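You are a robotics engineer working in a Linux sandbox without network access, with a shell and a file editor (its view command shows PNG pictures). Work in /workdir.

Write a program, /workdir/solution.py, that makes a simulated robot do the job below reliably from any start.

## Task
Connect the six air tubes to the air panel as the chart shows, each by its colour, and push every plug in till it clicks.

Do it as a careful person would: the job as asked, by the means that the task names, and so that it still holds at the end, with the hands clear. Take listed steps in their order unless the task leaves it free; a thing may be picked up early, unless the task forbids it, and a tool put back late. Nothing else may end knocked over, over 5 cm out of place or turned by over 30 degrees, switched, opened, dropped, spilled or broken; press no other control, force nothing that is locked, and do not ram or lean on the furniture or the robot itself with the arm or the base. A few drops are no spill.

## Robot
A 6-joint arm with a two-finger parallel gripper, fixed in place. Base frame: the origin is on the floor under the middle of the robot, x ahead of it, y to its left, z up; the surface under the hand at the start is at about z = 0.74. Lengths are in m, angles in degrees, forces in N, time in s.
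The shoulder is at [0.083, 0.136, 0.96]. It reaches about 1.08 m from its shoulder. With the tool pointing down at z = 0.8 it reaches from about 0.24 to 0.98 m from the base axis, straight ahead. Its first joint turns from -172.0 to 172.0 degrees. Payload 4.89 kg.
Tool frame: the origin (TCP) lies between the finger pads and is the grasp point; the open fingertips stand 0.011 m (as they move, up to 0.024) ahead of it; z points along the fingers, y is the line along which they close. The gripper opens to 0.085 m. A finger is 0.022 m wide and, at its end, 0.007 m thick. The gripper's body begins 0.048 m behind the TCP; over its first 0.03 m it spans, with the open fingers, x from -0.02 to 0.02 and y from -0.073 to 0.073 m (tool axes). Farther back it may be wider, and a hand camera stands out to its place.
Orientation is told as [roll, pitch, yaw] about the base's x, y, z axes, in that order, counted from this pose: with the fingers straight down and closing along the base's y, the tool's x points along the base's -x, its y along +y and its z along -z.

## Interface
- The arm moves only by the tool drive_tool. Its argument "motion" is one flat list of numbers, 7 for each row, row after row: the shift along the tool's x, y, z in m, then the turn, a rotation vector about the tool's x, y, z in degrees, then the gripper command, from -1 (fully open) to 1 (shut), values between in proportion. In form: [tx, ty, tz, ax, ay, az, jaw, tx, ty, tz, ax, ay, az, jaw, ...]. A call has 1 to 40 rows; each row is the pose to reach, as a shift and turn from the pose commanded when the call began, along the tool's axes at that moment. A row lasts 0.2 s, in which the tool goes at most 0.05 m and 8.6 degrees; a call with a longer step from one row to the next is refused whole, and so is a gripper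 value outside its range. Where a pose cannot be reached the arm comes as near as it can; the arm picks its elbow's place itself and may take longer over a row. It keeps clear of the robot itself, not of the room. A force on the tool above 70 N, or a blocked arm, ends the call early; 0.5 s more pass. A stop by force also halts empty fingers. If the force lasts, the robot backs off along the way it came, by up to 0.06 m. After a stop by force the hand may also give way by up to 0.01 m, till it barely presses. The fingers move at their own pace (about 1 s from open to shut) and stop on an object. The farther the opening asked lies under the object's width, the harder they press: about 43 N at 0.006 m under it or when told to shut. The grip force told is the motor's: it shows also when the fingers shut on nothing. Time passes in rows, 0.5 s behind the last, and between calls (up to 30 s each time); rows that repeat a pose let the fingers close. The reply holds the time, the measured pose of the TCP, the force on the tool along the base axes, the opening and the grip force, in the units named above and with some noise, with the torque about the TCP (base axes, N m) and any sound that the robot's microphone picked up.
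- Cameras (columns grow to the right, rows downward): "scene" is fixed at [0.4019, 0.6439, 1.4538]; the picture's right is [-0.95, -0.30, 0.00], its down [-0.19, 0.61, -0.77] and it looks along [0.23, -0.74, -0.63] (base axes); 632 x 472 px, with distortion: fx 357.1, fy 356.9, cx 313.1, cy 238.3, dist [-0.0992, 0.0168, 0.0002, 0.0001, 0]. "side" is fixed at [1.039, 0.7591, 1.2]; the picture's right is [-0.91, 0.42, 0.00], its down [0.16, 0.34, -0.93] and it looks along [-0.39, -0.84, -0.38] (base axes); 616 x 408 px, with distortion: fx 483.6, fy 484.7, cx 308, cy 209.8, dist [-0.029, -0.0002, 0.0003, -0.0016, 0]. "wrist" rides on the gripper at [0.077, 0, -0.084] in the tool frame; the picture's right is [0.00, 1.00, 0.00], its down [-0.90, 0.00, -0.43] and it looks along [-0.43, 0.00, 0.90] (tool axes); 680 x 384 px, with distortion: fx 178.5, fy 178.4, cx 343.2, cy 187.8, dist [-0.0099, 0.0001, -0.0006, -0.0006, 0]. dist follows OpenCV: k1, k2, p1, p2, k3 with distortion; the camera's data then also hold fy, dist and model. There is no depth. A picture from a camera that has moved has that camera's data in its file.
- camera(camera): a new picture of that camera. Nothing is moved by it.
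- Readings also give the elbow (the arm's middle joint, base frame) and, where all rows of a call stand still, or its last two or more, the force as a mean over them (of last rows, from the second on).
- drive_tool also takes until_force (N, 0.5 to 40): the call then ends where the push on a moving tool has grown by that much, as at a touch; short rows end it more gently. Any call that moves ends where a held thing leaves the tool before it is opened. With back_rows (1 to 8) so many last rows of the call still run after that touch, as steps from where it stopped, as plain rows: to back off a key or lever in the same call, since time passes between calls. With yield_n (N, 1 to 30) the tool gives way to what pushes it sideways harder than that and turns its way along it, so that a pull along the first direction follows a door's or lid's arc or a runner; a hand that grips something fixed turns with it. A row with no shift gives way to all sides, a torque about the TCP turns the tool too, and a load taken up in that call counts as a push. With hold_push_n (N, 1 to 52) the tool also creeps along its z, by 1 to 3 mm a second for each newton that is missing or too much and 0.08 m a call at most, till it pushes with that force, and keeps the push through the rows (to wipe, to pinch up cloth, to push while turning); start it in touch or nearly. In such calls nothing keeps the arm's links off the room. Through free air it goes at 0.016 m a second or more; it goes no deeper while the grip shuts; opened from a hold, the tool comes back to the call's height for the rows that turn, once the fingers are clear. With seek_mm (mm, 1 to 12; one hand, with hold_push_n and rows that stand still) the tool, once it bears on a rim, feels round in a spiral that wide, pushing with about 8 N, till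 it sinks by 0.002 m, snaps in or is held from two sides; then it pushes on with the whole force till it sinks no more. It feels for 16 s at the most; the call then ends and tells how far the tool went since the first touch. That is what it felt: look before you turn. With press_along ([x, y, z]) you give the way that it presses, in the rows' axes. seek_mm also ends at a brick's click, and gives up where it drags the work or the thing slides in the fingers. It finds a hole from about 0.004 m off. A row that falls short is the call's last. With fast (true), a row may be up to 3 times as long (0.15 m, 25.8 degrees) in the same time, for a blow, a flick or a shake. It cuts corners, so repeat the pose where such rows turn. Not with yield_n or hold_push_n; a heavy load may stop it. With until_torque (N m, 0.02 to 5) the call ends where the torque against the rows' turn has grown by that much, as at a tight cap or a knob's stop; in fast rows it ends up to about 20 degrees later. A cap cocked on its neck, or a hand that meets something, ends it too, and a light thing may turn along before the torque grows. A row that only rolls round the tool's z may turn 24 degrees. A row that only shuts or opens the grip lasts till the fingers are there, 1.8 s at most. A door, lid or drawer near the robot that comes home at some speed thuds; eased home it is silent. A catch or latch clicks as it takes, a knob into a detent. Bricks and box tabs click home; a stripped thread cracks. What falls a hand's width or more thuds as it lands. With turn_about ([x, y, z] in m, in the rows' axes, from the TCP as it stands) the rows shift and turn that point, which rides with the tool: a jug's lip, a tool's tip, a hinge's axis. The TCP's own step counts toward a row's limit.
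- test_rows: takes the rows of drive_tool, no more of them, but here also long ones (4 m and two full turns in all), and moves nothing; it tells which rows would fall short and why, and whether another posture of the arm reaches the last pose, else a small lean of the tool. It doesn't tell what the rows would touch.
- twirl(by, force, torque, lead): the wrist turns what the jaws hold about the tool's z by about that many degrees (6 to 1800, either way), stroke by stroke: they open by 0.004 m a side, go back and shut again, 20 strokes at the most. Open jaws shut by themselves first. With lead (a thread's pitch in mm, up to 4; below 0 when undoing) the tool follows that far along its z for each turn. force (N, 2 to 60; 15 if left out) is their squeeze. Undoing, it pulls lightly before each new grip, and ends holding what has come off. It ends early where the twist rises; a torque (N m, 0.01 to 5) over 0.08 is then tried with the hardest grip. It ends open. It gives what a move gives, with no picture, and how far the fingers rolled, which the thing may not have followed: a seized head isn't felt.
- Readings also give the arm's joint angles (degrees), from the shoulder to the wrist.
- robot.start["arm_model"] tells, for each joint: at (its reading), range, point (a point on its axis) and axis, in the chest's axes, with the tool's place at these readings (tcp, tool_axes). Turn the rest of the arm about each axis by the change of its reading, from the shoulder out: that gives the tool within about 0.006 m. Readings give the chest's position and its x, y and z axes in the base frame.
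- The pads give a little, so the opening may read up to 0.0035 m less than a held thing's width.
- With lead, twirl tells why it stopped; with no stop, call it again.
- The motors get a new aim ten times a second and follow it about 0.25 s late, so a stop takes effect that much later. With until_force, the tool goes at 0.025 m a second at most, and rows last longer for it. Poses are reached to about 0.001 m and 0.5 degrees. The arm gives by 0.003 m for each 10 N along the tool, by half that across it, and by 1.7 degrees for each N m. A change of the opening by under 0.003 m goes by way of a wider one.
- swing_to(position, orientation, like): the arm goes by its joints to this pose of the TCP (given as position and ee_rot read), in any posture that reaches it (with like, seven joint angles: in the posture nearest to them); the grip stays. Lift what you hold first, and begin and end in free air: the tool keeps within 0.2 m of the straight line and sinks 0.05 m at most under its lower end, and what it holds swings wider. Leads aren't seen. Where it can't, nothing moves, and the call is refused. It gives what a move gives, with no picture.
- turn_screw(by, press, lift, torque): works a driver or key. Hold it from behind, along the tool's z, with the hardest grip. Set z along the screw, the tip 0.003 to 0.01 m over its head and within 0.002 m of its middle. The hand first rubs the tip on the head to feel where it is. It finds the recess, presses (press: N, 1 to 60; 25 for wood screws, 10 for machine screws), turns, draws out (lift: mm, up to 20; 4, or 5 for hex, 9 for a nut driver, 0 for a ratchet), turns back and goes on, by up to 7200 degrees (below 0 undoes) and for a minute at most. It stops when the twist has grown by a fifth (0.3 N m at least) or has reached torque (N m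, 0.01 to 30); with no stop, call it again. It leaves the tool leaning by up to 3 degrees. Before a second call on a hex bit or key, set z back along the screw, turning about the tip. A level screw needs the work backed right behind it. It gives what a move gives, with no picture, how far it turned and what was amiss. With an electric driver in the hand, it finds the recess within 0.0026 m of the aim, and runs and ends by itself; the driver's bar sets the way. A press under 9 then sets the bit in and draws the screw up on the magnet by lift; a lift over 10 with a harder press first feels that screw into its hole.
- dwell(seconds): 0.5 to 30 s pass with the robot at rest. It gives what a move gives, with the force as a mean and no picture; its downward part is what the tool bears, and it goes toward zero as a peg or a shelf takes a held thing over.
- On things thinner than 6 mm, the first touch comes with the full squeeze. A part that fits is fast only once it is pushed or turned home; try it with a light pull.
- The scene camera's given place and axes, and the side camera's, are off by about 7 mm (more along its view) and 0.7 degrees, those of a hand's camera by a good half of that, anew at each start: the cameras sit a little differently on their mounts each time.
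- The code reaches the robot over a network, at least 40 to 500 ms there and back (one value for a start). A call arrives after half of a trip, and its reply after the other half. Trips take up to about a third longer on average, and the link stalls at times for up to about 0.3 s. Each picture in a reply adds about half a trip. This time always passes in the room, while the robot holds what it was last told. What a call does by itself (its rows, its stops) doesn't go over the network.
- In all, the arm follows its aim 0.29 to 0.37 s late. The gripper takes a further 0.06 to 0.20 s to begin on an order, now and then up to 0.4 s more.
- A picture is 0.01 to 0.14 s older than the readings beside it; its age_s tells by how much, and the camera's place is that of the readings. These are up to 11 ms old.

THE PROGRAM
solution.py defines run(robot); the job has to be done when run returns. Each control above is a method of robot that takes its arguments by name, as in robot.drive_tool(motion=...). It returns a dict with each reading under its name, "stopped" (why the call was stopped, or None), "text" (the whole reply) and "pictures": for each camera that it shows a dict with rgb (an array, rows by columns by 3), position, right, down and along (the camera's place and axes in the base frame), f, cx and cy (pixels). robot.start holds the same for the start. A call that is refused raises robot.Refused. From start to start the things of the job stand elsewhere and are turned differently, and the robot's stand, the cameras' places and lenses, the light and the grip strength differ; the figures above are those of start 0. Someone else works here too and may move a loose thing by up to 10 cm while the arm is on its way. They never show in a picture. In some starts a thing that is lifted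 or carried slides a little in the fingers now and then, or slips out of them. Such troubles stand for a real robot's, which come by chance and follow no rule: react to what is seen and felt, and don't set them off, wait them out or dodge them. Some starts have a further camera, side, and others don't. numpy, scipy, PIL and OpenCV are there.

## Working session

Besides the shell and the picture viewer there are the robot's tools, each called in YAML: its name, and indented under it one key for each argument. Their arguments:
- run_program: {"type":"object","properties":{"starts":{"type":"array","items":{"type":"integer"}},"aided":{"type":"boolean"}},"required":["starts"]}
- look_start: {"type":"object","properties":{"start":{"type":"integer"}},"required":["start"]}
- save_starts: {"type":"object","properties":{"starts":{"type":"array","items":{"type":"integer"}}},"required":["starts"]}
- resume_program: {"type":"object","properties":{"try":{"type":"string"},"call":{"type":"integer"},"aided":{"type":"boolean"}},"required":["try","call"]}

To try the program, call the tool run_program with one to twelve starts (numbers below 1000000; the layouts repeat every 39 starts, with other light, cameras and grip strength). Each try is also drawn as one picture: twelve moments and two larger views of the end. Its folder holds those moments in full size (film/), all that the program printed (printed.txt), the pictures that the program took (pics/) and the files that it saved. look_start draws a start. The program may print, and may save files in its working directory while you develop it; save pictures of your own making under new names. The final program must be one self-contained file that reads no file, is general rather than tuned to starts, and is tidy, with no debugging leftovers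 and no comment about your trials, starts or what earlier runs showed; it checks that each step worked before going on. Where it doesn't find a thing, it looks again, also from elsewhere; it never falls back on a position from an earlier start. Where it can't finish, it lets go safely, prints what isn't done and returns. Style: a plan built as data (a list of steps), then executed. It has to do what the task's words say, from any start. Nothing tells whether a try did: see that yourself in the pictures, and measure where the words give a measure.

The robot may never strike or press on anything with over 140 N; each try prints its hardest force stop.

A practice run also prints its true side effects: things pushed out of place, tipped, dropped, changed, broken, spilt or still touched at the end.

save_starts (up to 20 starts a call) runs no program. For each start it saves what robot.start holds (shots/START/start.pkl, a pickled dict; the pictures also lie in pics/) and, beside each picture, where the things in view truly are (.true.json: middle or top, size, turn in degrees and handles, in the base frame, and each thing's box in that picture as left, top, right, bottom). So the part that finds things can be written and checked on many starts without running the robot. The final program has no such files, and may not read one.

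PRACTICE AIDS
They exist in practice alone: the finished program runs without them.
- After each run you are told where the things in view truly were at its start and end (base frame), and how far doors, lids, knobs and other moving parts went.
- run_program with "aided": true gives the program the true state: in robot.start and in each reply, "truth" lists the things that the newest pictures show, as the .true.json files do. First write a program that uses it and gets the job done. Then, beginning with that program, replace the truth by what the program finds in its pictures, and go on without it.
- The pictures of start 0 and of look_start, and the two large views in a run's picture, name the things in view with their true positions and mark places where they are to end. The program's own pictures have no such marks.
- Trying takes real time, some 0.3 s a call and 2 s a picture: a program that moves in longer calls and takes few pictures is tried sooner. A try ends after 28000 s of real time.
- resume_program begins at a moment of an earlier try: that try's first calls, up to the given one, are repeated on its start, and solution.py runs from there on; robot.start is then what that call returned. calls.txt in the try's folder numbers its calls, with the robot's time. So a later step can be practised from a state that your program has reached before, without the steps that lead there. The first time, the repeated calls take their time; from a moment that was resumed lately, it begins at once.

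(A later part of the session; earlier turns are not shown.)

View /workdir/view/a.png

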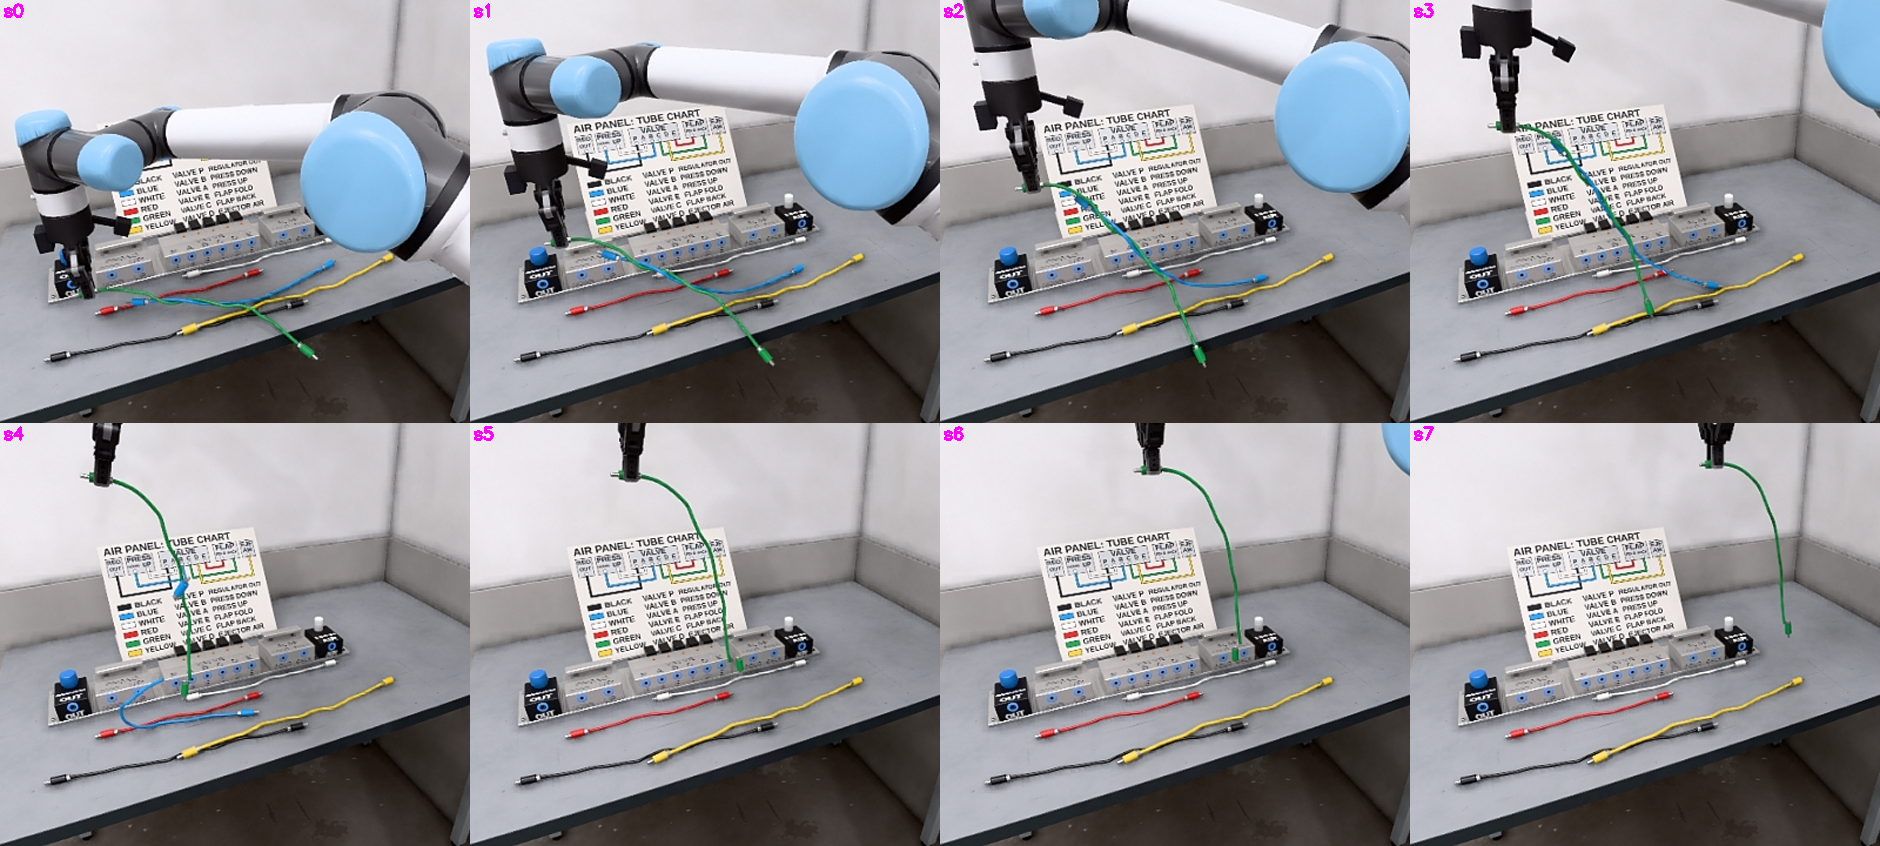

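```bash
cd /workdir && wc -l dev/p1.py dev/p2.py dev/p3.py && cat dev/p1.py
```

```text
  411 dev/p1.py
  296 dev/p2.py
  517 dev/p3.py
 1224 total
"""Connects the six air tubes to the air panel as its chart shows."""
from collections import namedtuple
from contextlib import suppress
from itertools import product

import cv2
import numpy as np
from scipy.optimize import least_squares
from scipy.sparse.csgraph import connected_components
from scipy.spatial import cKDTree
from scipy.spatial.transform import Rotation

# The panel: each port's place along the row, to the left of its middle as one faces it (m).
PORTS = {
    "REGULATOR OUT": 0.3, "PRESS DOWN": 0.2225, "PRESS UP": 0.1675,
    "VALVE P": 0.0875, "VALVE A": 0.0525, "VALVE B": 0.0175,
    "VALVE C": -0.0175, "VALVE D": -0.0525, "VALVE E": -0.0875,
    "FLAP FOLD": -0.1675, "FLAP BACK": -0.2225, "EJECTOR AIR": -0.3,
}
# The chart: each tube's left and right port.
CHART = {
    "black": ("REGULATOR OUT", "VALVE P"),
    "blue": ("PRESS DOWN", "VALVE B"),
    "white": ("PRESS UP", "VALVE A"),
    "red": ("VALVE E", "FLAP FOLD"),
    "green": ("VALVE C", "FLAP BACK"),
    "yellow": ("VALVE D", "EJECTOR AIR"),
}
ROW = np.array(list(PORTS.values()))
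TABLE_Z = 0.74
TABLE_DEPTH = 0.273  # from the panel's face to the table's edge
PORT_HEIGHT = 0.035
RING_RADII = (0.005, 0.010)

UP = np.array([0.0, 0.0, 1.0])
TOOL_DOWN = np.diag([-1.0, 1.0, -1.0])
FULL_OPENING = 0.085
BODY_X = 0.28  # with the tool less far ahead than this, the arm may meet the robot's body


class Trouble(Exception):
    """A step did not work."""


# ---------------------------------------------------------------- geometry

def unit(v):
    return v / np.linalg.norm(v, axis=-1, keepdims=True)


def heading(yaw):
    return np.array([np.cos(np.radians(yaw)), np.sin(np.radians(yaw)), 0.0])


def yaw_of(v):
    return np.degrees(np.arctan2(v[1], v[0]))


def wrap(angle, about=0.0):
    return (angle - about + 180.0) % 360.0 - 180.0 + about


def tool_axes(angles):
    return Rotation.from_euler("xyz", angles, degrees=True).as_matrix() @ TOOL_DOWN


def handier(point):
    """The point shifted a little, on its level, towards where the arm moves most freely."""
    hub = 0.55 * heading(np.clip(yaw_of(point), -55, 55)) + point[2] * UP
    return point + 0.02 * (hub - point) / max(np.linalg.norm(hub - point), 0.02)


class Panel:
    """The panel's frame: `middle` of the row of ports, `inward` through its face, `left` along it."""

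    def __init__(self, middle, yaw):
        self.middle, self.yaw = np.array(middle, float), yaw
        self.inward, self.left = heading(yaw), heading(yaw + 90)
        self.table_z = self.middle[2] - PORT_HEIGHT

    def point(self, left, front, height):
        """The point so far to the left, in front of the face and over the table."""
        left, front, height = (np.asarray(v, float)[..., None] for v in (left, front, height))
        return self.middle + left * self.left - front * self.inward + (height - PORT_HEIGHT) * UP

    def local(self, point):
        d = np.asarray(point) - self.middle
        return np.stack([d @ self.left, -d @ self.inward, d[..., 2] + PORT_HEIGHT], -1)

    def port(self, name):
        return self.point(PORTS[name], 0.0, PORT_HEIGHT)


class View:
    """A picture and its camera; `mount` corrects the camera's given place and axes."""

    def __init__(self, picture, mount=np.zeros(6)):
        self.picture, self.rgb = picture, picture["rgb"]
        a, _, b = np.linalg.svd(np.array([picture[k] for k in ("right", "down", "along")], float).T)
        self.origin = np.array(picture["position"], float) + a @ b @ mount[:3]
        self.axes = a @ b @ Rotation.from_rotvec(mount[3:]).as_matrix()
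        self.focal = np.array([picture["f"], picture.get("fy", picture["f"])])
        self.centre = np.array([picture["cx"], picture["cy"]])
        self.dist = np.array(picture.get("dist", np.zeros(5)), float)

    def project(self, points):
        """Pixels of points; those behind or far beside the camera land outside the picture."""
        kind = np.asarray(points).dtype
        q = (points - self.origin.astype(kind)) @ self.axes.astype(kind)
        depth = np.maximum(q[..., 2], 1e-3)
        x, y = q[..., 0] / depth, q[..., 1] / depth
        k1, k2, p1, p2, k3 = self.dist.astype(kind)
        r = np.minimum(x * x + y * y, 5.5)
        gain = 1 + r * (k1 + r * (k2 + r * k3))
        u = x * gain + 2 * p1 * x * y + p2 * r + 2 * p2 * np.minimum(x * x, r)
        v = y * gain + 2 * p2 * x * y + p1 * r + 2 * p1 * np.minimum(y * y, r)
        return np.stack([u, v], -1) * self.focal.astype(kind) + self.centre.astype(kind)

    def rays(self, pixels):
        flat = (np.reshape(pixels, (-1, 1, 2)).astype(float) - self.centre) / self.focal
        flat = cv2.undistortPoints(flat, np.eye(3), self.dist).reshape(-1, 2)
        return unit(np.c_[flat, np.ones(len(flat))] @ self.axes.T)

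    def sample(self, image, points, outside=0.0):
        """The image's values where a 2-D array of points is seen."""
        pixels = np.clip(self.project(points), -99, 9999).astype(np.float32)
        return cv2.remap(image, pixels[..., 0], pixels[..., 1], cv2.INTER_LINEAR,
                         borderMode=cv2.BORDER_CONSTANT, borderValue=(outside,) * 4)

    def pick(self, image, points):
        """The image's pixels in which a list of points is seen; 0 outside the picture."""
        column, row = np.rint(np.clip(self.project(points), -1, 9999)).astype(np.int32).T
        inside = (column >= 0) & (column < image.shape[1]) & (row >= 0) & (row < image.shape[0])
        values = np.zeros((len(points),) + image.shape[2:], image.dtype)
        values[inside] = image[row[inside], column[inside]]
        return values


# ---------------------------------------------------------------- the arm

class Arm:
    """Moves the tool. Poses are a position and [roll, pitch, yaw], with the yaw counted on past 180."""

    def __init__(self, robot):
        self.robot, self.model = robot, robot.start["arm_model"]
        self.opening = FULL_OPENING
        self.mount = np.zeros(6)
        self.angles = np.zeros(3)
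        self.sounds, self.tested = [], {}
        self.read(robot.start)
        self.chest = np.array(robot.start["chest position"])
        self.chest_axes = np.array(robot.start["chest axes"]).T

    def read(self, reply):
        self.stopped = reply.get("stopped") or "out of reach" * ("out of reach" in reply["text"])
        self.sounds.append(str(reply.get("heard") or ""))
        self.position = np.array(reply["position"], float)
        self.angles = wrap(np.array(reply["ee_rot"], float), self.angles)
        self.axes = tool_axes(self.angles)
        self.force = np.array(reply.get("mean force", reply["force"]), float)
        self.width = reply["grip_width"]

    def heard(self, sound, since=0):
        """How many calls since that mark (a length of `sounds`) brought this sound."""
        return sum(sound in text for text in self.sounds[since:])

    def rows(self, poses, origin, axes):
        """The poses as rows of a call that begins with the tool at `origin`, with these axes."""
        jaw, rows = np.clip(1 - 2 * self.opening / FULL_OPENING, -1, 1), []
        for position, angles in poses:
            turn = Rotation.from_matrix(axes.T @ tool_axes(angles)).as_rotvec(degrees=True)
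            rows += [*(position - origin) @ axes, *turn, jaw]
        return [float(v) for v in rows]

    def reaches(self, position, angles):
        """Whether the arm can take this pose."""
        if not self.joints_allow(position, angles):
            return False
        if position[0] > BODY_X:
            return True
        key = (*np.rint(position / 0.008), *np.rint(np.divide(angles, 5)))
        if key not in self.tested:
            way = [(self.position + share * (position - self.position), self.angles + share * (angles - self.angles))
                   for share in (0.25, 0.5, 0.75, 1)]
            reply = self.robot.test_rows(motion=self.rows(way, self.position, self.axes))
            self.tested[key] = "fall short" not in reply["text"]
        return self.tested[key]

    def joints_allow(self, position, angles):
        """Whether the joints take this pose with room to spare (inverse kinematics on the arm's model)."""
        model = self.model
        target = (position - self.chest) @ self.chest_axes
        goal = self.chest_axes.T @ tool_axes(angles)
        axes, points, rest = (np.array(model[k], float) for k in ("axis", "point", "at"))
        low, high = np.array(model["range"], float).T
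        spare = np.where(high > low, 4.0, 0.0)
        spare[3] = 16.0
        joints = np.array([yaw_of(target) - 12, 35.0, 0.0, 80.0, 115.0, 90.0, 0.0])
        joints[6] = joints[0] - angles[2]
        for _ in range(25):
            turn, shift, lines = np.eye(3), np.zeros(3), []
            steps = Rotation.from_rotvec(axes * np.radians(joints - rest)[:, None]).as_matrix()
            for axis, point, step in zip(axes, points, steps):
                lines.append((turn @ axis, turn @ point + shift))
                turn, shift = turn @ step, shift + turn @ (point - step @ point)
            tcp = turn @ model["tcp"] + shift
            twist = Rotation.from_matrix(goal @ (turn @ np.transpose(model["tool_axes"])).T).as_rotvec()
            error = np.r_[target - tcp, 0.3 * twist]
            if np.linalg.norm(error) < 5e-4:
                return True
            spin, through = np.array(lines).transpose(1, 0, 2)
            jacobian = np.c_[np.cross(spin, tcp - through), 0.3 * spin].T
            change = np.linalg.solve(jacobian.T @ jacobian + 1e-4 * np.eye(7), jacobian.T @ error)
            joints = np.clip(joints + np.clip(np.degrees(change), -20, 20), low + spare, high - spare)
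        return False

    def drive(self, poses, **options):
        """Runs one row for each pose, in as many calls as that takes; False if it was stopped."""
        origin, axes = self.position, self.axes
        for first in range(0, len(poses), 40):
            part = poses[first:first + 40]
            try:
                reply = self.robot.drive_tool(motion=self.rows(part, origin, axes), **options)
            except self.robot.Refused as refusal:
                raise Trouble(f"a move was refused: {refusal}") from refusal
            origin, self.angles = part[-1][0], np.array(part[-1][1], float)
            axes = tool_axes(self.angles)
            self.read(reply)
            if self.stopped:
                return False
        return True

    def follow(self, waypoints, step=0.04, turn=7.5, rest=1, **options):
        """Goes through the waypoints in straight lines and stays `rest` rows at the last."""
        poses = [(self.position, self.angles)]
        for position, angles in waypoints:
            start, begin = poses[-1]
            swing = np.asarray(angles) - begin
            degrees = np.hypot(swing[1], abs(swing[0]) + abs(swing[2]))
            count = max(1, int(np.ceil(max(np.linalg.norm(position - start) / step, degrees / turn))))
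            poses += [(start + (position - start) * k / count, begin + swing * k / count)
                      for k in range(1, count + 1)]
        return self.drive(poses[1:] + poses[-1:] * rest, **options)

    def move(self, position, angles=None, **options):
        return self.follow([(position, self.angles if angles is None else angles)], **options)

    def shift(self, by, **options):
        return self.move(self.position + by, **options)

    def grip(self, opening):
        self.opening = opening
        self.drive([(self.position, self.angles)])

    def look(self):
        reply = self.robot.camera(camera="wrist")
        self.sounds.append(str(reply.get("heard") or ""))
        return View(reply["pictures"]["wrist"], self.mount)

    def within_reach(self, position, angles):
        """This place, or the nearest on its level at which the arm can hold the tool at these angles."""
        place = position
        for _ in range(20):
            if self.reaches(place, angles):
                return place
            place = handier(place)
        return position

    def look_from(self, position, angles):
        self.move(self.within_reach(position, angles), angles, rest=2)
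        return self.look()


# ---------------------------------------------------------------- finding the panel

def balanced(rgb):
    """The picture without its colour cast; most of the room is grey."""
    image = rgb.astype(np.float32)
    pixels = image[::4, ::4].reshape(-1, 3)
    grey = np.median(pixels[(pixels.min(1) > 40) & (pixels.max(1) < 250)], axis=0)
    return image * (grey.mean() / grey).astype(np.float32)


def blueness(rgb):
    image = balanced(rgb)
    return np.clip(image[..., 2] - image[..., 0], 0, None)


def floor_plan(middle, half, cell, z):
    """A square of points at height z."""
    y, x = np.meshgrid(*[np.arange(-half, half, cell)] * 2, indexing="ij")
    return np.stack([middle[0] + x, middle[1] + y, np.full_like(x, z)], -1)


def guess_panel(views):
    """A rough panel from where the pictures agree on the red, green and yellow tubes before it."""
    grid = floor_plan((0.3, 0.0), 1.0, 0.004, TABLE_Z + 0.005)
    votes = np.zeros(grid.shape[:2] + (3,))
    for view in views:
        r, g, b = np.moveaxis(balanced(view.rgb), -1, 0)
        tints = np.stack([r - np.maximum(g, b), g - np.maximum(r, b), np.minimum(r, g) - b], -1)
        strong = (tints > np.array([0.4, 0.2, 0.3]) * (np.maximum(r, g) + 25)[..., None]).astype(np.float32)
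        votes += cv2.dilate(view.sample(strong, grid), np.ones((7, 7))) > 0.3
    votes[np.hypot(grid[..., 0], grid[..., 1]) > 1.15] = 0
    weight = (votes >= max(1, min(2, votes.max()))).sum(-1).astype(np.float32)
    if weight.sum() < 50:
        return None
    crowd = cv2.GaussianBlur(weight, (0, 0), 25)
    peak = grid[np.unravel_index(crowd.argmax(), crowd.shape)]
    points = grid[(weight > 0) & (np.linalg.norm(grid - peak, axis=-1) < 0.35)]
    middle = points.mean(0)
    across = np.r_[np.linalg.eigh(np.cov(points[:, :2].T))[1][:, 0], 0.0]
    across *= np.sign(across @ middle)
    return Panel(np.r_[middle[:2], TABLE_Z + PORT_HEIGHT] + 0.11 * across, yaw_of(across))


def match_panel(view, guess):
    """The panel whose row of blue rings fits the picture best, and how many rings are seen there."""
    cell, blue = 0.003, blueness(view.rgb)
    front, left = np.meshgrid(np.arange(-0.3, 0.3, cell), np.arange(-0.6, 0.6, cell), indexing="ij")
    best = (-1.0, None)
    for yaw in guess.yaw + np.arange(-60, 60.1, 1.0):
        frame = Panel(guess.middle, yaw)
        plan = cv2.blur(view.sample(blue, frame.point(left, front, PORT_HEIGHT)), (3, 3))
        spots = np.clip((plan - np.maximum(np.roll(plan, 6, 1), np.roll(plan, -6, 1))) / 15, 0, 1)
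        score = cv2.blur(sum(np.roll(spots, -round(u / cell), 1) for u in ROW), (2, 2), anchor=(0, 0))
        at = np.unravel_index(score.argmax(), score.shape)
        if score[at] > best[0]:
            best = (score[at], Panel(frame.point(left[at] + cell / 2, front[at] + cell / 2, PORT_HEIGHT), yaw))
    return best[1], best[0]


def find_rings(view, panel, reach):
    """(port number, pixel) of each whole ring that is seen within `reach` of where it should be."""
    cell, blue, found = 0.0005, blueness(view.rgb), []
    radius = cell * np.hypot(*np.mgrid[-27:28, -27:28])
    pattern = cv2.GaussianBlur(((radius > RING_RADII[0]) & (radius < RING_RADII[1])).astype(np.float32), (0, 0), 2)
    span = round(reach / cell)
    up, left = cell * np.mgrid[-27 - span:28 + span, -27 - span:28 + span]
    for number, u in enumerate(ROW):
        ray = panel.point(u, 0, PORT_HEIGHT) - view.origin
        if ray @ panel.inward < 0.33 * np.linalg.norm(ray):
            continue
        patch = view.sample(blue, panel.point(u + left, 0, PORT_HEIGHT + up))
        match = cv2.matchTemplate(patch, pattern, cv2.TM_CCOEFF_NORMED)
        i, j = np.unravel_index(match.argmax(), match.shape)
        if match[i, j] < 0.72 or patch.max() < 15 or not (0 < i < 2 * span and 0 < j < 2 * span):
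            continue
        di, dj = ((a - c) / (2 * (a - 2 * b + c)) for a, b, c in (match[i - 1:i + 2, j], match[i, j - 1:j + 2]))
        centre = panel.point(u + (j + dj - span) * cell, 0, PORT_HEIGHT + (i + di - span) * cell)
        found.append((number, view.project(centre)))
    return found


def fit_panel(pictures, panel, mount, reach):
    """Fits the panel and the hand camera's mount to the rings; also gives each ring's error in pixels."""
    rings = [find_rings(View(picture, mount), panel, reach) for picture in pictures]
    seen = [(picture, *map(np.array, zip(*found))) for picture, found in zip(pictures, rings) if found]
    if not seen:
        raise Trouble("no ports are seen")
    usual = np.r_[np.zeros(6), TABLE_Z + PORT_HEIGHT]
    spread = np.array([0.006, 0.006, 0.008, 0.01, 0.01, 0.01, 0.01])

    def errors(x):
        ports = Panel(x[6:9], x[9]).point(ROW, 0, PORT_HEIGHT)
        pixels = [(View(picture, x[:6]).project(ports[numbers]) - at).ravel() for picture, numbers, at in seen]
        return np.concatenate(pixels + [0.2 * (np.r_[x[:6], x[8]] - usual) / spread])

    fit = least_squares(errors, np.r_[mount, panel.middle, panel.yaw], loss="soft_l1", f_scale=0.3,
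                        x_scale=[1e-3] * 9 + [0.1])
    return Panel(fit.x[6:9], fit.x[9]), fit.x[:6], np.hypot(*fit.fun[:-7].reshape(-1, 2).T)


def locate_panel(arm, views):
    """Finds the panel to a centimetre, looking from more places if the first doesn't show it."""
    high = max(arm.position[2], TABLE_Z + 0.34)
    bearings = [0, -45, 45, -90, 90]
    places = [(0, 0.22, 0), (0.12, 0.25, -20), (-0.12, 0.25, 20), (0, 0.3, 45), (0, 0.3, -45)]
    while bearings and places:
        guess = guess_panel(views)
        if guess is None:
            bearing = bearings.pop(0)
            views.append(arm.look_from(0.5 * heading(bearing) + high * UP, (0, 0, bearing)))
            continue
        left, front, turn = places.pop(0)
        spot, angles = guess.point(left, front, 0.2), (0, -5, guess.yaw + turn)
        arm.move(np.r_[spot[:2], max(arm.position[2], spot[2])], angles, rest=0)
        views.append(arm.look_from(spot, angles))
        panel, rings = match_panel(views[-1], guess)
        if rings >= 7.0:
            return panel
    raise Trouble("the panel is not seen")


def calibrate(arm, panel):
    """Measures the panel and the hand camera's mount together, from views at many angles."""
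    # left, front, height, roll, pitch, turn
    stations = [(0.0, 0.13, 0.13, 0, -30, 0), (0.17, 0.1, 0.13, 15, -20, 35), (0.2, 0.09, 0.12, 0, 0, -30),
                (0.05, 0.15, 0.13, 0, 0, -80), (-0.2, 0.1, 0.13, -15, -20, -35), (-0.2, 0.09, 0.12, 0, 0, 30),
                (-0.05, 0.15, 0.13, 0, 0, 80)]
    pictures = []
    for extra in (0.0, 0.03, -0.03):
        for left, front, height, roll, pitch, turn in stations:
            view = arm.look_from(panel.point(left + extra, front, height), (roll, pitch, panel.yaw + turn))
            pictures.append(view.picture)
            panel, arm.mount, errors = fit_panel(pictures, panel, arm.mount, 0.016)
        for reach in (0.006, 0.003):
            panel, arm.mount, errors = fit_panel(pictures, panel, arm.mount, reach)
        if (errors < 0.6).sum() >= 28 and np.median(errors) < 0.4:
            return panel
    raise Trouble("the ports can't be measured")
```

```bash
cd /workdir && cat dev/p2.py
```

```text
# ---------------------------------------------------------------- seeing the tubes

COLOURS = list(CHART)
TUBE_RADIUS, SLEEVE_RADIUS, TIP_END = 0.003, 0.007, 0.025
SEATED = 0.013  # from the panel's face to the middle of a seated plug's sleeve
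LOOK_OPENING = 0.024
# What the hand camera sees of the gripper: the fingers and the body, in tool axes, one side of each.
GRIPPER_OUTLINES = [[(0.013, 0.022, 0.027), (0.013, 0.026, -0.02), (-0.013, 0.024, 0.027)],
                    [(0.016, 0.03, -0.012), (0.021, 0.062, -0.05), (0.02, 0.07, -0.075)]]
# How well a plug in plain view fits the pattern; black and white stand out less from the table.
CLEAR_FIT = {"black": 0.75, "white": 0.72, "blue": 0.87, "red": 0.87, "green": 0.87, "yellow": 0.87}

# A plug or a stretch of tube: its middle, the way to the tip and how well it fits the pictures.
Piece = namedtuple("Piece", "colour centre axis fit")


def ramp(value, low, high):
    return np.clip((value - low) / (high - low), 0, 1)


def disc(size):
    return cv2.getStructuringElement(cv2.MORPH_ELLIPSE, (int(size) | 1,) * 2)


class Sight:
    """A hand camera's picture as maps (0 to 255): how much each pixel is of each tube's colour."""

    def __init__(self, view, panel, tool_position, tool_axes_now):
        self.view, self.panel, self.layers = view, panel, {}
        raw = view.rgb.astype(np.float32)
        self.open = np.full(raw.shape[:2], 255, np.uint8)
        for outline in GRIPPER_OUTLINES:
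            corners = np.r_[outline, np.multiply(outline, (1, -1, 1))] @ tool_axes_now.T + tool_position
            cv2.fillConvexPoly(self.open, cv2.convexHull(view.project(corners).astype(np.int32)), 0)
        left, front = np.meshgrid(np.arange(-0.4, 0.4, 0.005), np.arange(0.02, 0.23, 0.005))
        table = view.sample(np.dstack([view.rgb, self.open]), panel.point(left, front, 0)).reshape(-1, 4)
        table = table[table[:, 3] == 255, :3]
        table = np.median(table if len(table) > 50 else raw.reshape(-1, 3), axis=0).astype(np.float32) + 1
        r, g, b = cv2.split(raw / table)
        most, least = np.maximum(np.maximum(r, g), b), np.minimum(np.minimum(r, g), b)
        sleeve = min(2 * SLEEVE_RADIUS * view.focal[0] / max(view.origin[2] - panel.table_z, 0.05), 20)
        ground = cv2.medianBlur(np.uint8(np.clip(g, 0.3, 2.0) * 100), int(4 * sleeve) | 1).astype(np.float32) / 100
        light = np.minimum(ground, cv2.morphologyEx(most, cv2.MORPH_CLOSE, disc(2.4 * sleeve))) + 0.02
        dim = np.maximum(np.minimum(cv2.dilate(ground, disc(3 * sleeve)), 1.08), ground)
        dim = np.maximum(dim, cv2.morphologyEx(least, cv2.MORPH_OPEN, disc(2.4 * sleeve)))
        full = np.maximum(np.minimum(1.45 * dim, 255 / table.max()), dim + 0.1)
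        matt = cv2.morphologyEx(most, cv2.MORPH_OPEN, disc(0.4 * sleeve))
        maps = {
            "red": ramp((r - np.maximum(g, b)) / (most + 0.3), 0.12, 0.38),
            "green": ramp((g - np.maximum(r, b)) / (most + 0.3), 0.06, 0.24),
            "blue": ramp(np.minimum(b - r, 4 * (b - g)) / (most + 0.3), 0.15, 0.45),
            "yellow": ramp(np.minimum(np.minimum(r, g) - b, 3 * (g - 0.55 * r)) / (most + 0.3), 0.12, 0.36),
            "white": ramp((least - dim) / (full - dim), 0.1, 0.7) * ramp(least / (most + 0.01), 0.7, 0.82),
            "black": ramp(matt / light, 0.75, 0.45) * ramp(most - least, 0.3, 0.15),
        }
        self.maps = np.dstack([np.uint8(maps[colour] * self.open) for colour in COLOURS])
        self.empty = np.uint8((self.maps.max(-1) < 64) & (self.open > 0))

    def layer(self, colour):
        """This colour's map, that of all other colours, and where the gripper hides nothing."""
        if colour not in self.layers:
            k = COLOURS.index(colour)
            self.layers[colour] = np.dstack([self.maps[..., k], np.delete(self.maps, k, -1).max(-1), self.open])
        return self.layers[colour]

    def overlooks(self, point):
        """Whether the camera has the table, or the shade below its edge, behind this point."""
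        return self.panel.local(point)[1] < TABLE_DEPTH or self.panel.local(self.view.origin)[1] > 0.2


def plug_pattern():
    """Spots on and round a plug's outline: along, across (mm), the radius that lengthens them
    in a slanting view, and a weight that is positive where the plug's colour has to be."""
    spots = [(s, t, 0, 1.0) for s in (-10, -3.5, 3.5, 10) for t in (-6, -4, 0, 4, 6)]
    spots += [(s, t, 0, -1.0) for s in (-10, -3.5, 3.5, 10) for t in (-10, -8, 8, 10)]
    for end in (-1, 1):
        spots += [(12 * end, t, 5.4 * end, 1.0) for t in (-4.5, 4.5)]
        spots += [(s * end, t, 5.4 * end, -1.0) for s in (14, 16) for t in (-4.5, 4.5)]
    spots += [(s, 0, 7, -1.0) for s in (16, 21)] + [(s, 0, 3, -2.0) for s in (30, 35, 40)] + [(-16, 0, -6, -1.0)]
    spots += [(-s, t, -5, 1.2) for s in (22, 27, 32) for t in (-1.5, 1.5)]
    spots += [(-s, t, -5, -0.7) for s in (22, 27, 32) for t in (-6, 6)]
    along, across, bulge, weight = np.array(spots, np.float32).T
    weight = np.where(weight > 0, weight / weight[weight > 0].sum(), weight / -weight[weight < 0].sum())
    return along / 1000, across / 1000, bulge / 1000, weight


PLUG_PATTERN = plug_pattern()


def best_sights(sights, point, count=6):
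    """The nearest sights that show this point."""
    showing = [sight for sight in sights if sight.overlooks(point) and sight.view.pick(sight.open, point[None])[0]]
    return sorted(showing, key=lambda sight: np.linalg.norm(sight.view.origin - point))[:count]


def plug_fit(sights, colour, centres, axes):
    """How well plugs at these places fit the pictures (about 1 for a clear plug, 0 for nothing there)."""
    along, across, bulge, weight = PLUG_PATTERN
    centres, axes = centres.astype(np.float32), axes.astype(np.float32)
    total, trust, count = (np.zeros(len(centres)) for _ in range(3))
    for sight in sights:
        ray = centres - sight.view.origin.astype(np.float32)
        distance = np.linalg.norm(ray, axis=1)
        side = np.cross(axes, ray / distance[:, None])
        sine = np.maximum(np.linalg.norm(side, axis=1), 0.2)
        stretch = along + bulge * np.sqrt(np.maximum(1 / sine ** 2 - 1, 0))[:, None]
        points = centres[:, None] + stretch[..., None] * axes[:, None]
        points += across[:, None] * (side / sine[:, None])[:, None]
        own, other, seen = np.moveaxis(sight.view.sample(sight.layer(colour), points) / np.float32(255), -1, 0)
        own = own + 0.35 * other * (1 - own) * (weight > 0)
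        visible = ramp(seen.mean(1), 0.85, 1.0) * ramp(sine, 0.35, 0.55)
        share = visible * (sine / distance) ** 2
        total, trust, count = total + share * (own @ weight), trust + share, count + visible
    return total / (trust + 1e-9) * ramp(count, 0, 1.5) / CLEAR_FIT[colour]


def unlikely(panel, centres, axes):
    """What to take off the fit of these plugs: a little if they don't lie flat, much if they cut into the table."""
    afloat = np.hypot((centres[:, 2] - panel.table_z - SLEEVE_RADIUS) / 0.006, axes[:, 2] / 0.25)
    sunk = 0.0
    for along, radius in ((TIP_END, 0.003), (0.013, SLEEVE_RADIUS), (-0.013, SLEEVE_RADIUS), (-0.03, TUBE_RADIUS)):
        _, front, height = panel.local(centres + along * axes).T
        sunk = np.maximum(sunk, (radius - height) * (front < TABLE_DEPTH - 0.006))
    return 0.02 * np.minimum(afloat, 1) + 0.4 * ramp(sunk, 0.0015, 0.012)


def refine_plug(sights, panel, plug, reach=0.004, swing=0.25):
    """The best fitting plug near this one."""
    random = np.random.default_rng(0)
    centre, axis = plug.centre, plug.axis
    sights = best_sights(sights, centre)
    for scale in 0.72 ** np.arange(9):
        centres = centre + reach * scale * random.normal(size=(160, 3))
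        axes = unit(axis + swing * scale * random.normal(size=(160, 3)))
        centres[0], axes[0] = centre, axis
        value = plug_fit(sights, plug.colour, centres, axes) - unlikely(panel, centres, axes)
        best = np.argsort(-value)[:10]
        centre, axis = centres[best].mean(0), unit(axes[best].mean(0))
    return Piece(plug.colour, centre, axis, plug_fit(sights, plug.colour, centre[None], axis[None])[0])


def carve(sights, panel, points):
    """For each colour, those of the points at which every picture shows it, or another tube before it."""
    middle = points.mean(0)
    sights = sorted((sight for sight in sights if sight.overlooks(middle)),
                    key=lambda sight: np.linalg.norm(sight.view.origin - middle))
    for sight in sights:
        points = points[sight.view.pick(sight.empty, points) == 0]
    count, votes = np.zeros((len(points), 1)), np.zeros((len(points), len(COLOURS)))
    for sight in sights:
        count[:, 0] += sight.view.pick(sight.open, points) > 0
        votes += sight.view.pick(sight.maps, points) > 100
    share = 0.6 + 0.2 * ramp(points[:, 2:] - panel.table_z, 0.02, 0.05)
    return [points[there] for there in ((votes >= 3) & (votes >= share * count)).T]


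def supported(panel, cloud, gap):
    """The cloud without specks and without the parts that rest on nothing."""
    if not len(cloud):
        return cloud
    tree = cKDTree(cloud)
    _, part = connected_components(tree.sparse_distance_matrix(tree, gap, output_type="coo_matrix"))
    left, front, height = panel.local(cloud).T
    in_line = (abs(height - PORT_HEIGHT) < 0.004) & (abs(left[:, None] - ROW).min(1) < 0.004)
    on_table = (height < 0.018) & (front < TABLE_DEPTH - 0.008)
    resting = np.bincount(part, on_table | (in_line & (abs(front - 0.04) < 0.008))) > 0
    return cloud[(resting & (np.bincount(part) >= 12))[part]]


def spread_spots(cloud, spacing, most):
    """The points of a cloud that have most others round them, apart from each other."""
    if not len(cloud):
        return []
    crowd = cKDTree(cloud).query_ball_point(cloud, SLEEVE_RADIUS + 0.001, return_length=True)
    spots = []
    while crowd.max() > 0 and len(spots) < most:
        spots.append(cloud[crowd.argmax()])
        crowd[np.linalg.norm(cloud - spots[-1], axis=1) < spacing] = 0
    return spots


class Scene:
    """The tubes as a set of pictures shows them: a cloud of lattice points for each colour."""

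    def __init__(self, sights, panel, lefts, fronts, cell, whole):
        self.sights, self.panel, self.voxel, self.found = sights, panel, 1.25 * cell ** 3, {}
        lefts, fronts = np.arange(*lefts, cell), np.arange(max(fronts[0], 0.006), fronts[1], cell)
        zones = [(fronts[fronts < TABLE_DEPTH], np.arange(0.001, 0.08, 1.25 * cell)),
                 (fronts[fronts >= TABLE_DEPTH], np.arange(-0.075, 0.05, 1.25 * cell))]
        blocks = [carve(sights, panel, panel.point(*np.meshgrid(lefts[first:first + 25], *zone)).reshape(-1, 3).astype(np.float32))
                  for zone in zones if len(zone[0]) for first in range(0, len(lefts), 25)]
        clouds = [np.concatenate(parts).astype(float) for parts in zip(*blocks)]
        self.clouds = {colour: supported(panel, cloud, 0.009) if whole else cloud
                       for colour, cloud in zip(COLOURS, clouds)}

    def others(self, colour):
        """All other tubes; the dark side of the table top, which looks like a black one, is left out."""
        clouds = dict(self.clouds)
        _, front, height = self.panel.local(clouds["black"]).T
        clouds["black"] = clouds["black"][(abs(front - TABLE_DEPTH - 0.004) > 0.012) | (height > 0.016)]
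        return np.concatenate([cloud for name, cloud in clouds.items() if name != colour])

    def plugs(self, colour):
        """The plugs of this colour that aren't in a port, the best seen first."""
        if colour not in self.found:
            yaw, pitch = np.radians(np.mgrid[0:360:12, -54:55:18].reshape(2, -1))
            axes = np.tile(np.c_[np.cos(yaw) * np.cos(pitch), np.sin(yaw) * np.cos(pitch), np.sin(pitch)], (3, 1))
            slides = np.repeat([-0.005, 0, 0.005], len(yaw))[:, None] * axes
            guesses = []
            for spot in spread_spots(self.clouds[colour], 0.02, 12):
                value = plug_fit(best_sights(self.sights, spot, 4), colour, spot + slides, axes)
                value -= 0.05 * abs(axes[:, 2]) + 0.5 * unlikely(self.panel, spot + slides, axes)
                best = value.argmax()
                guesses.append(Piece(colour, spot + slides[best], axes[best], value[best]))
            guesses = sorted((guess for guess in guesses if not self.at_port(guess)), key=lambda guess: -guess.fit)
            found = [refine_plug(self.sights, self.panel, guess) for guess in guesses[:4] if guess.fit > 0.35]
            self.found[colour] = plugs = []
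            for plug in sorted(found, key=lambda plug: -plug.fit):
                apart = all(np.linalg.norm(plug.centre - other.centre) > 0.03 for other in plugs)
                if plug.fit > 0.6 and apart and not self.at_port(plug):
                    plugs.append(plug)
        return self.found[colour]

    def at_port(self, plug):
        left, front, height = self.panel.local(plug.centre)
        return front < 0.012 or (front < 0.035 and abs(height - PORT_HEIGHT) < 0.008 and abs(ROW - left).min() < 0.008)

    def stretches(self, colour):
        """Short straight stretches of this tube; their axes point either way along it."""
        cloud, found = self.clouds[colour], []
        for spot in spread_spots(cloud, 0.012, 60):
            near = cloud[np.linalg.norm((cloud - spot) * (1, 1, 0.7), axis=1) < 0.018]
            if len(near) >= 12:
                sizes, axes = np.linalg.eigh(np.cov((near * (1, 1, 0.5)).T))
                if sizes[2] > max(5 * sizes[1], 0.008 ** 2):
                    found.append(Piece(colour, near.mean(0), unit(axes[:, 2] * (1, 1, 2)), 1.0))
        return found

    def crossings(self):
        """The pairs (upper, lower) of tubes of which the lower is seen on both sides of the upper."""
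        front, left = np.mgrid[0.012:0.3:0.002, -0.55:0.45:0.002]
        points, cells = self.panel.point(left, front, 0.006), np.zeros((len(COLOURS),) * 2)
        steps = {tuple(np.rint(length * heading(yaw)[:2]).astype(int)) for length in (4, 7, 11) for yaw in range(0, 180, 8)}
        for sight in self.sights:
            rays = unit(sight.view.origin - points).reshape(-1, 3)
            shown = (sight.view.pick(sight.maps, points.reshape(-1, 3)) > 150) & (rays[:, 2:] > 0.75)
            plan = np.packbits(shown, axis=1).reshape(front.shape)
            between = np.zeros_like(plan)
            for step in steps:
                between |= np.roll(plan, step, (0, 1)) & np.roll(plan, np.negative(step), (0, 1))
            cells += shown.T.astype(float) @ np.unpackbits((between & ~plan).reshape(-1, 1), axis=1, count=len(COLOURS))
        self.cells = cells
        return {(COLOURS[upper], COLOURS[lower]) for upper, lower in np.argwhere(cells > 2 * cells.T + 8)}

    def in_port(self, colour, port):
        """How surely (0 to 1) a tube of this colour comes about straight out of this port."""
        front = np.r_[0.01:0.024:0.003, 0.036:0.056:0.003]
        aside, up = np.array(list(product((-0.06, 0, 0.06), (-0.003, 0, 0.004)))).T[..., None]
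        points = self.panel.point(PORTS[port] + aside * front, front, PORT_HEIGHT + up)
        shown = []
        for sight in best_sights(self.sights, points[4, 0]):
            own, _, seen = np.moveaxis(sight.view.sample(sight.layer(colour), points), -1, 0)
            if seen.min() == 255:
                shown.append(ramp(own / 255, 0.1, 0.5).mean(1).max())
        return float(np.mean(shown)) if shown else 0.5


def sight_from(arm, panel, position, angles):
    view = arm.look_from(position, angles)
    return Sight(view, panel, arm.position, arm.axes)


def survey(arm, panel):
    """The whole table before the panel, from a row of places at its edge and one over the ports."""
    stations = [(left, 0.2, 0.185, -4, 0) for left in np.linspace(0.38, -0.42, 5)]
    stations += [(left, 0.03, 0.166, 0, -90) for left in np.linspace(-0.45, 0.35, 5)]
    here = panel.local(arm.position)[0]
    first = int(np.argmin([abs(left - here) for left, *_ in stations[:5]]))
    arm.opening = LOOK_OPENING
    sights = [sight_from(arm, panel, panel.point(left, front, height), (0, pitch, panel.yaw + turn))
              for left, front, height, pitch, turn in stations[first:] + stations[:first]]
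    return Scene(sights, panel, (-0.6, 0.5), (0.0, 0.38), 0.0025, whole=True)


def inspect(arm, panel, spot, turn):
    """What lies round this spot, from four near places with the tool turned so far from facing the panel."""
    left, front, height = panel.local(spot)
    yaw = panel.yaw + (turn if front < TABLE_DEPTH - 0.02 else 0)
    arm.opening, sights = LOOK_OPENING, []
    for along, across in ((-0.02, 0.085), (0.11, 0.0), (-0.02, -0.085), (-0.005, 0.0)):
        place = panel.local(spot + along * heading(yaw) + across * heading(yaw + 90))
        place = panel.point(place[0], max(place[1], 0.025), max(0.115 if front < TABLE_DEPTH else 0.09, height + 0.075))
        sights.append(sight_from(arm, panel, place, (0, 0, yaw)))
    return Scene(sights, panel, (left - 0.05, left + 0.05), (front - 0.05, front + 0.05), 0.0015, whole=False)
```

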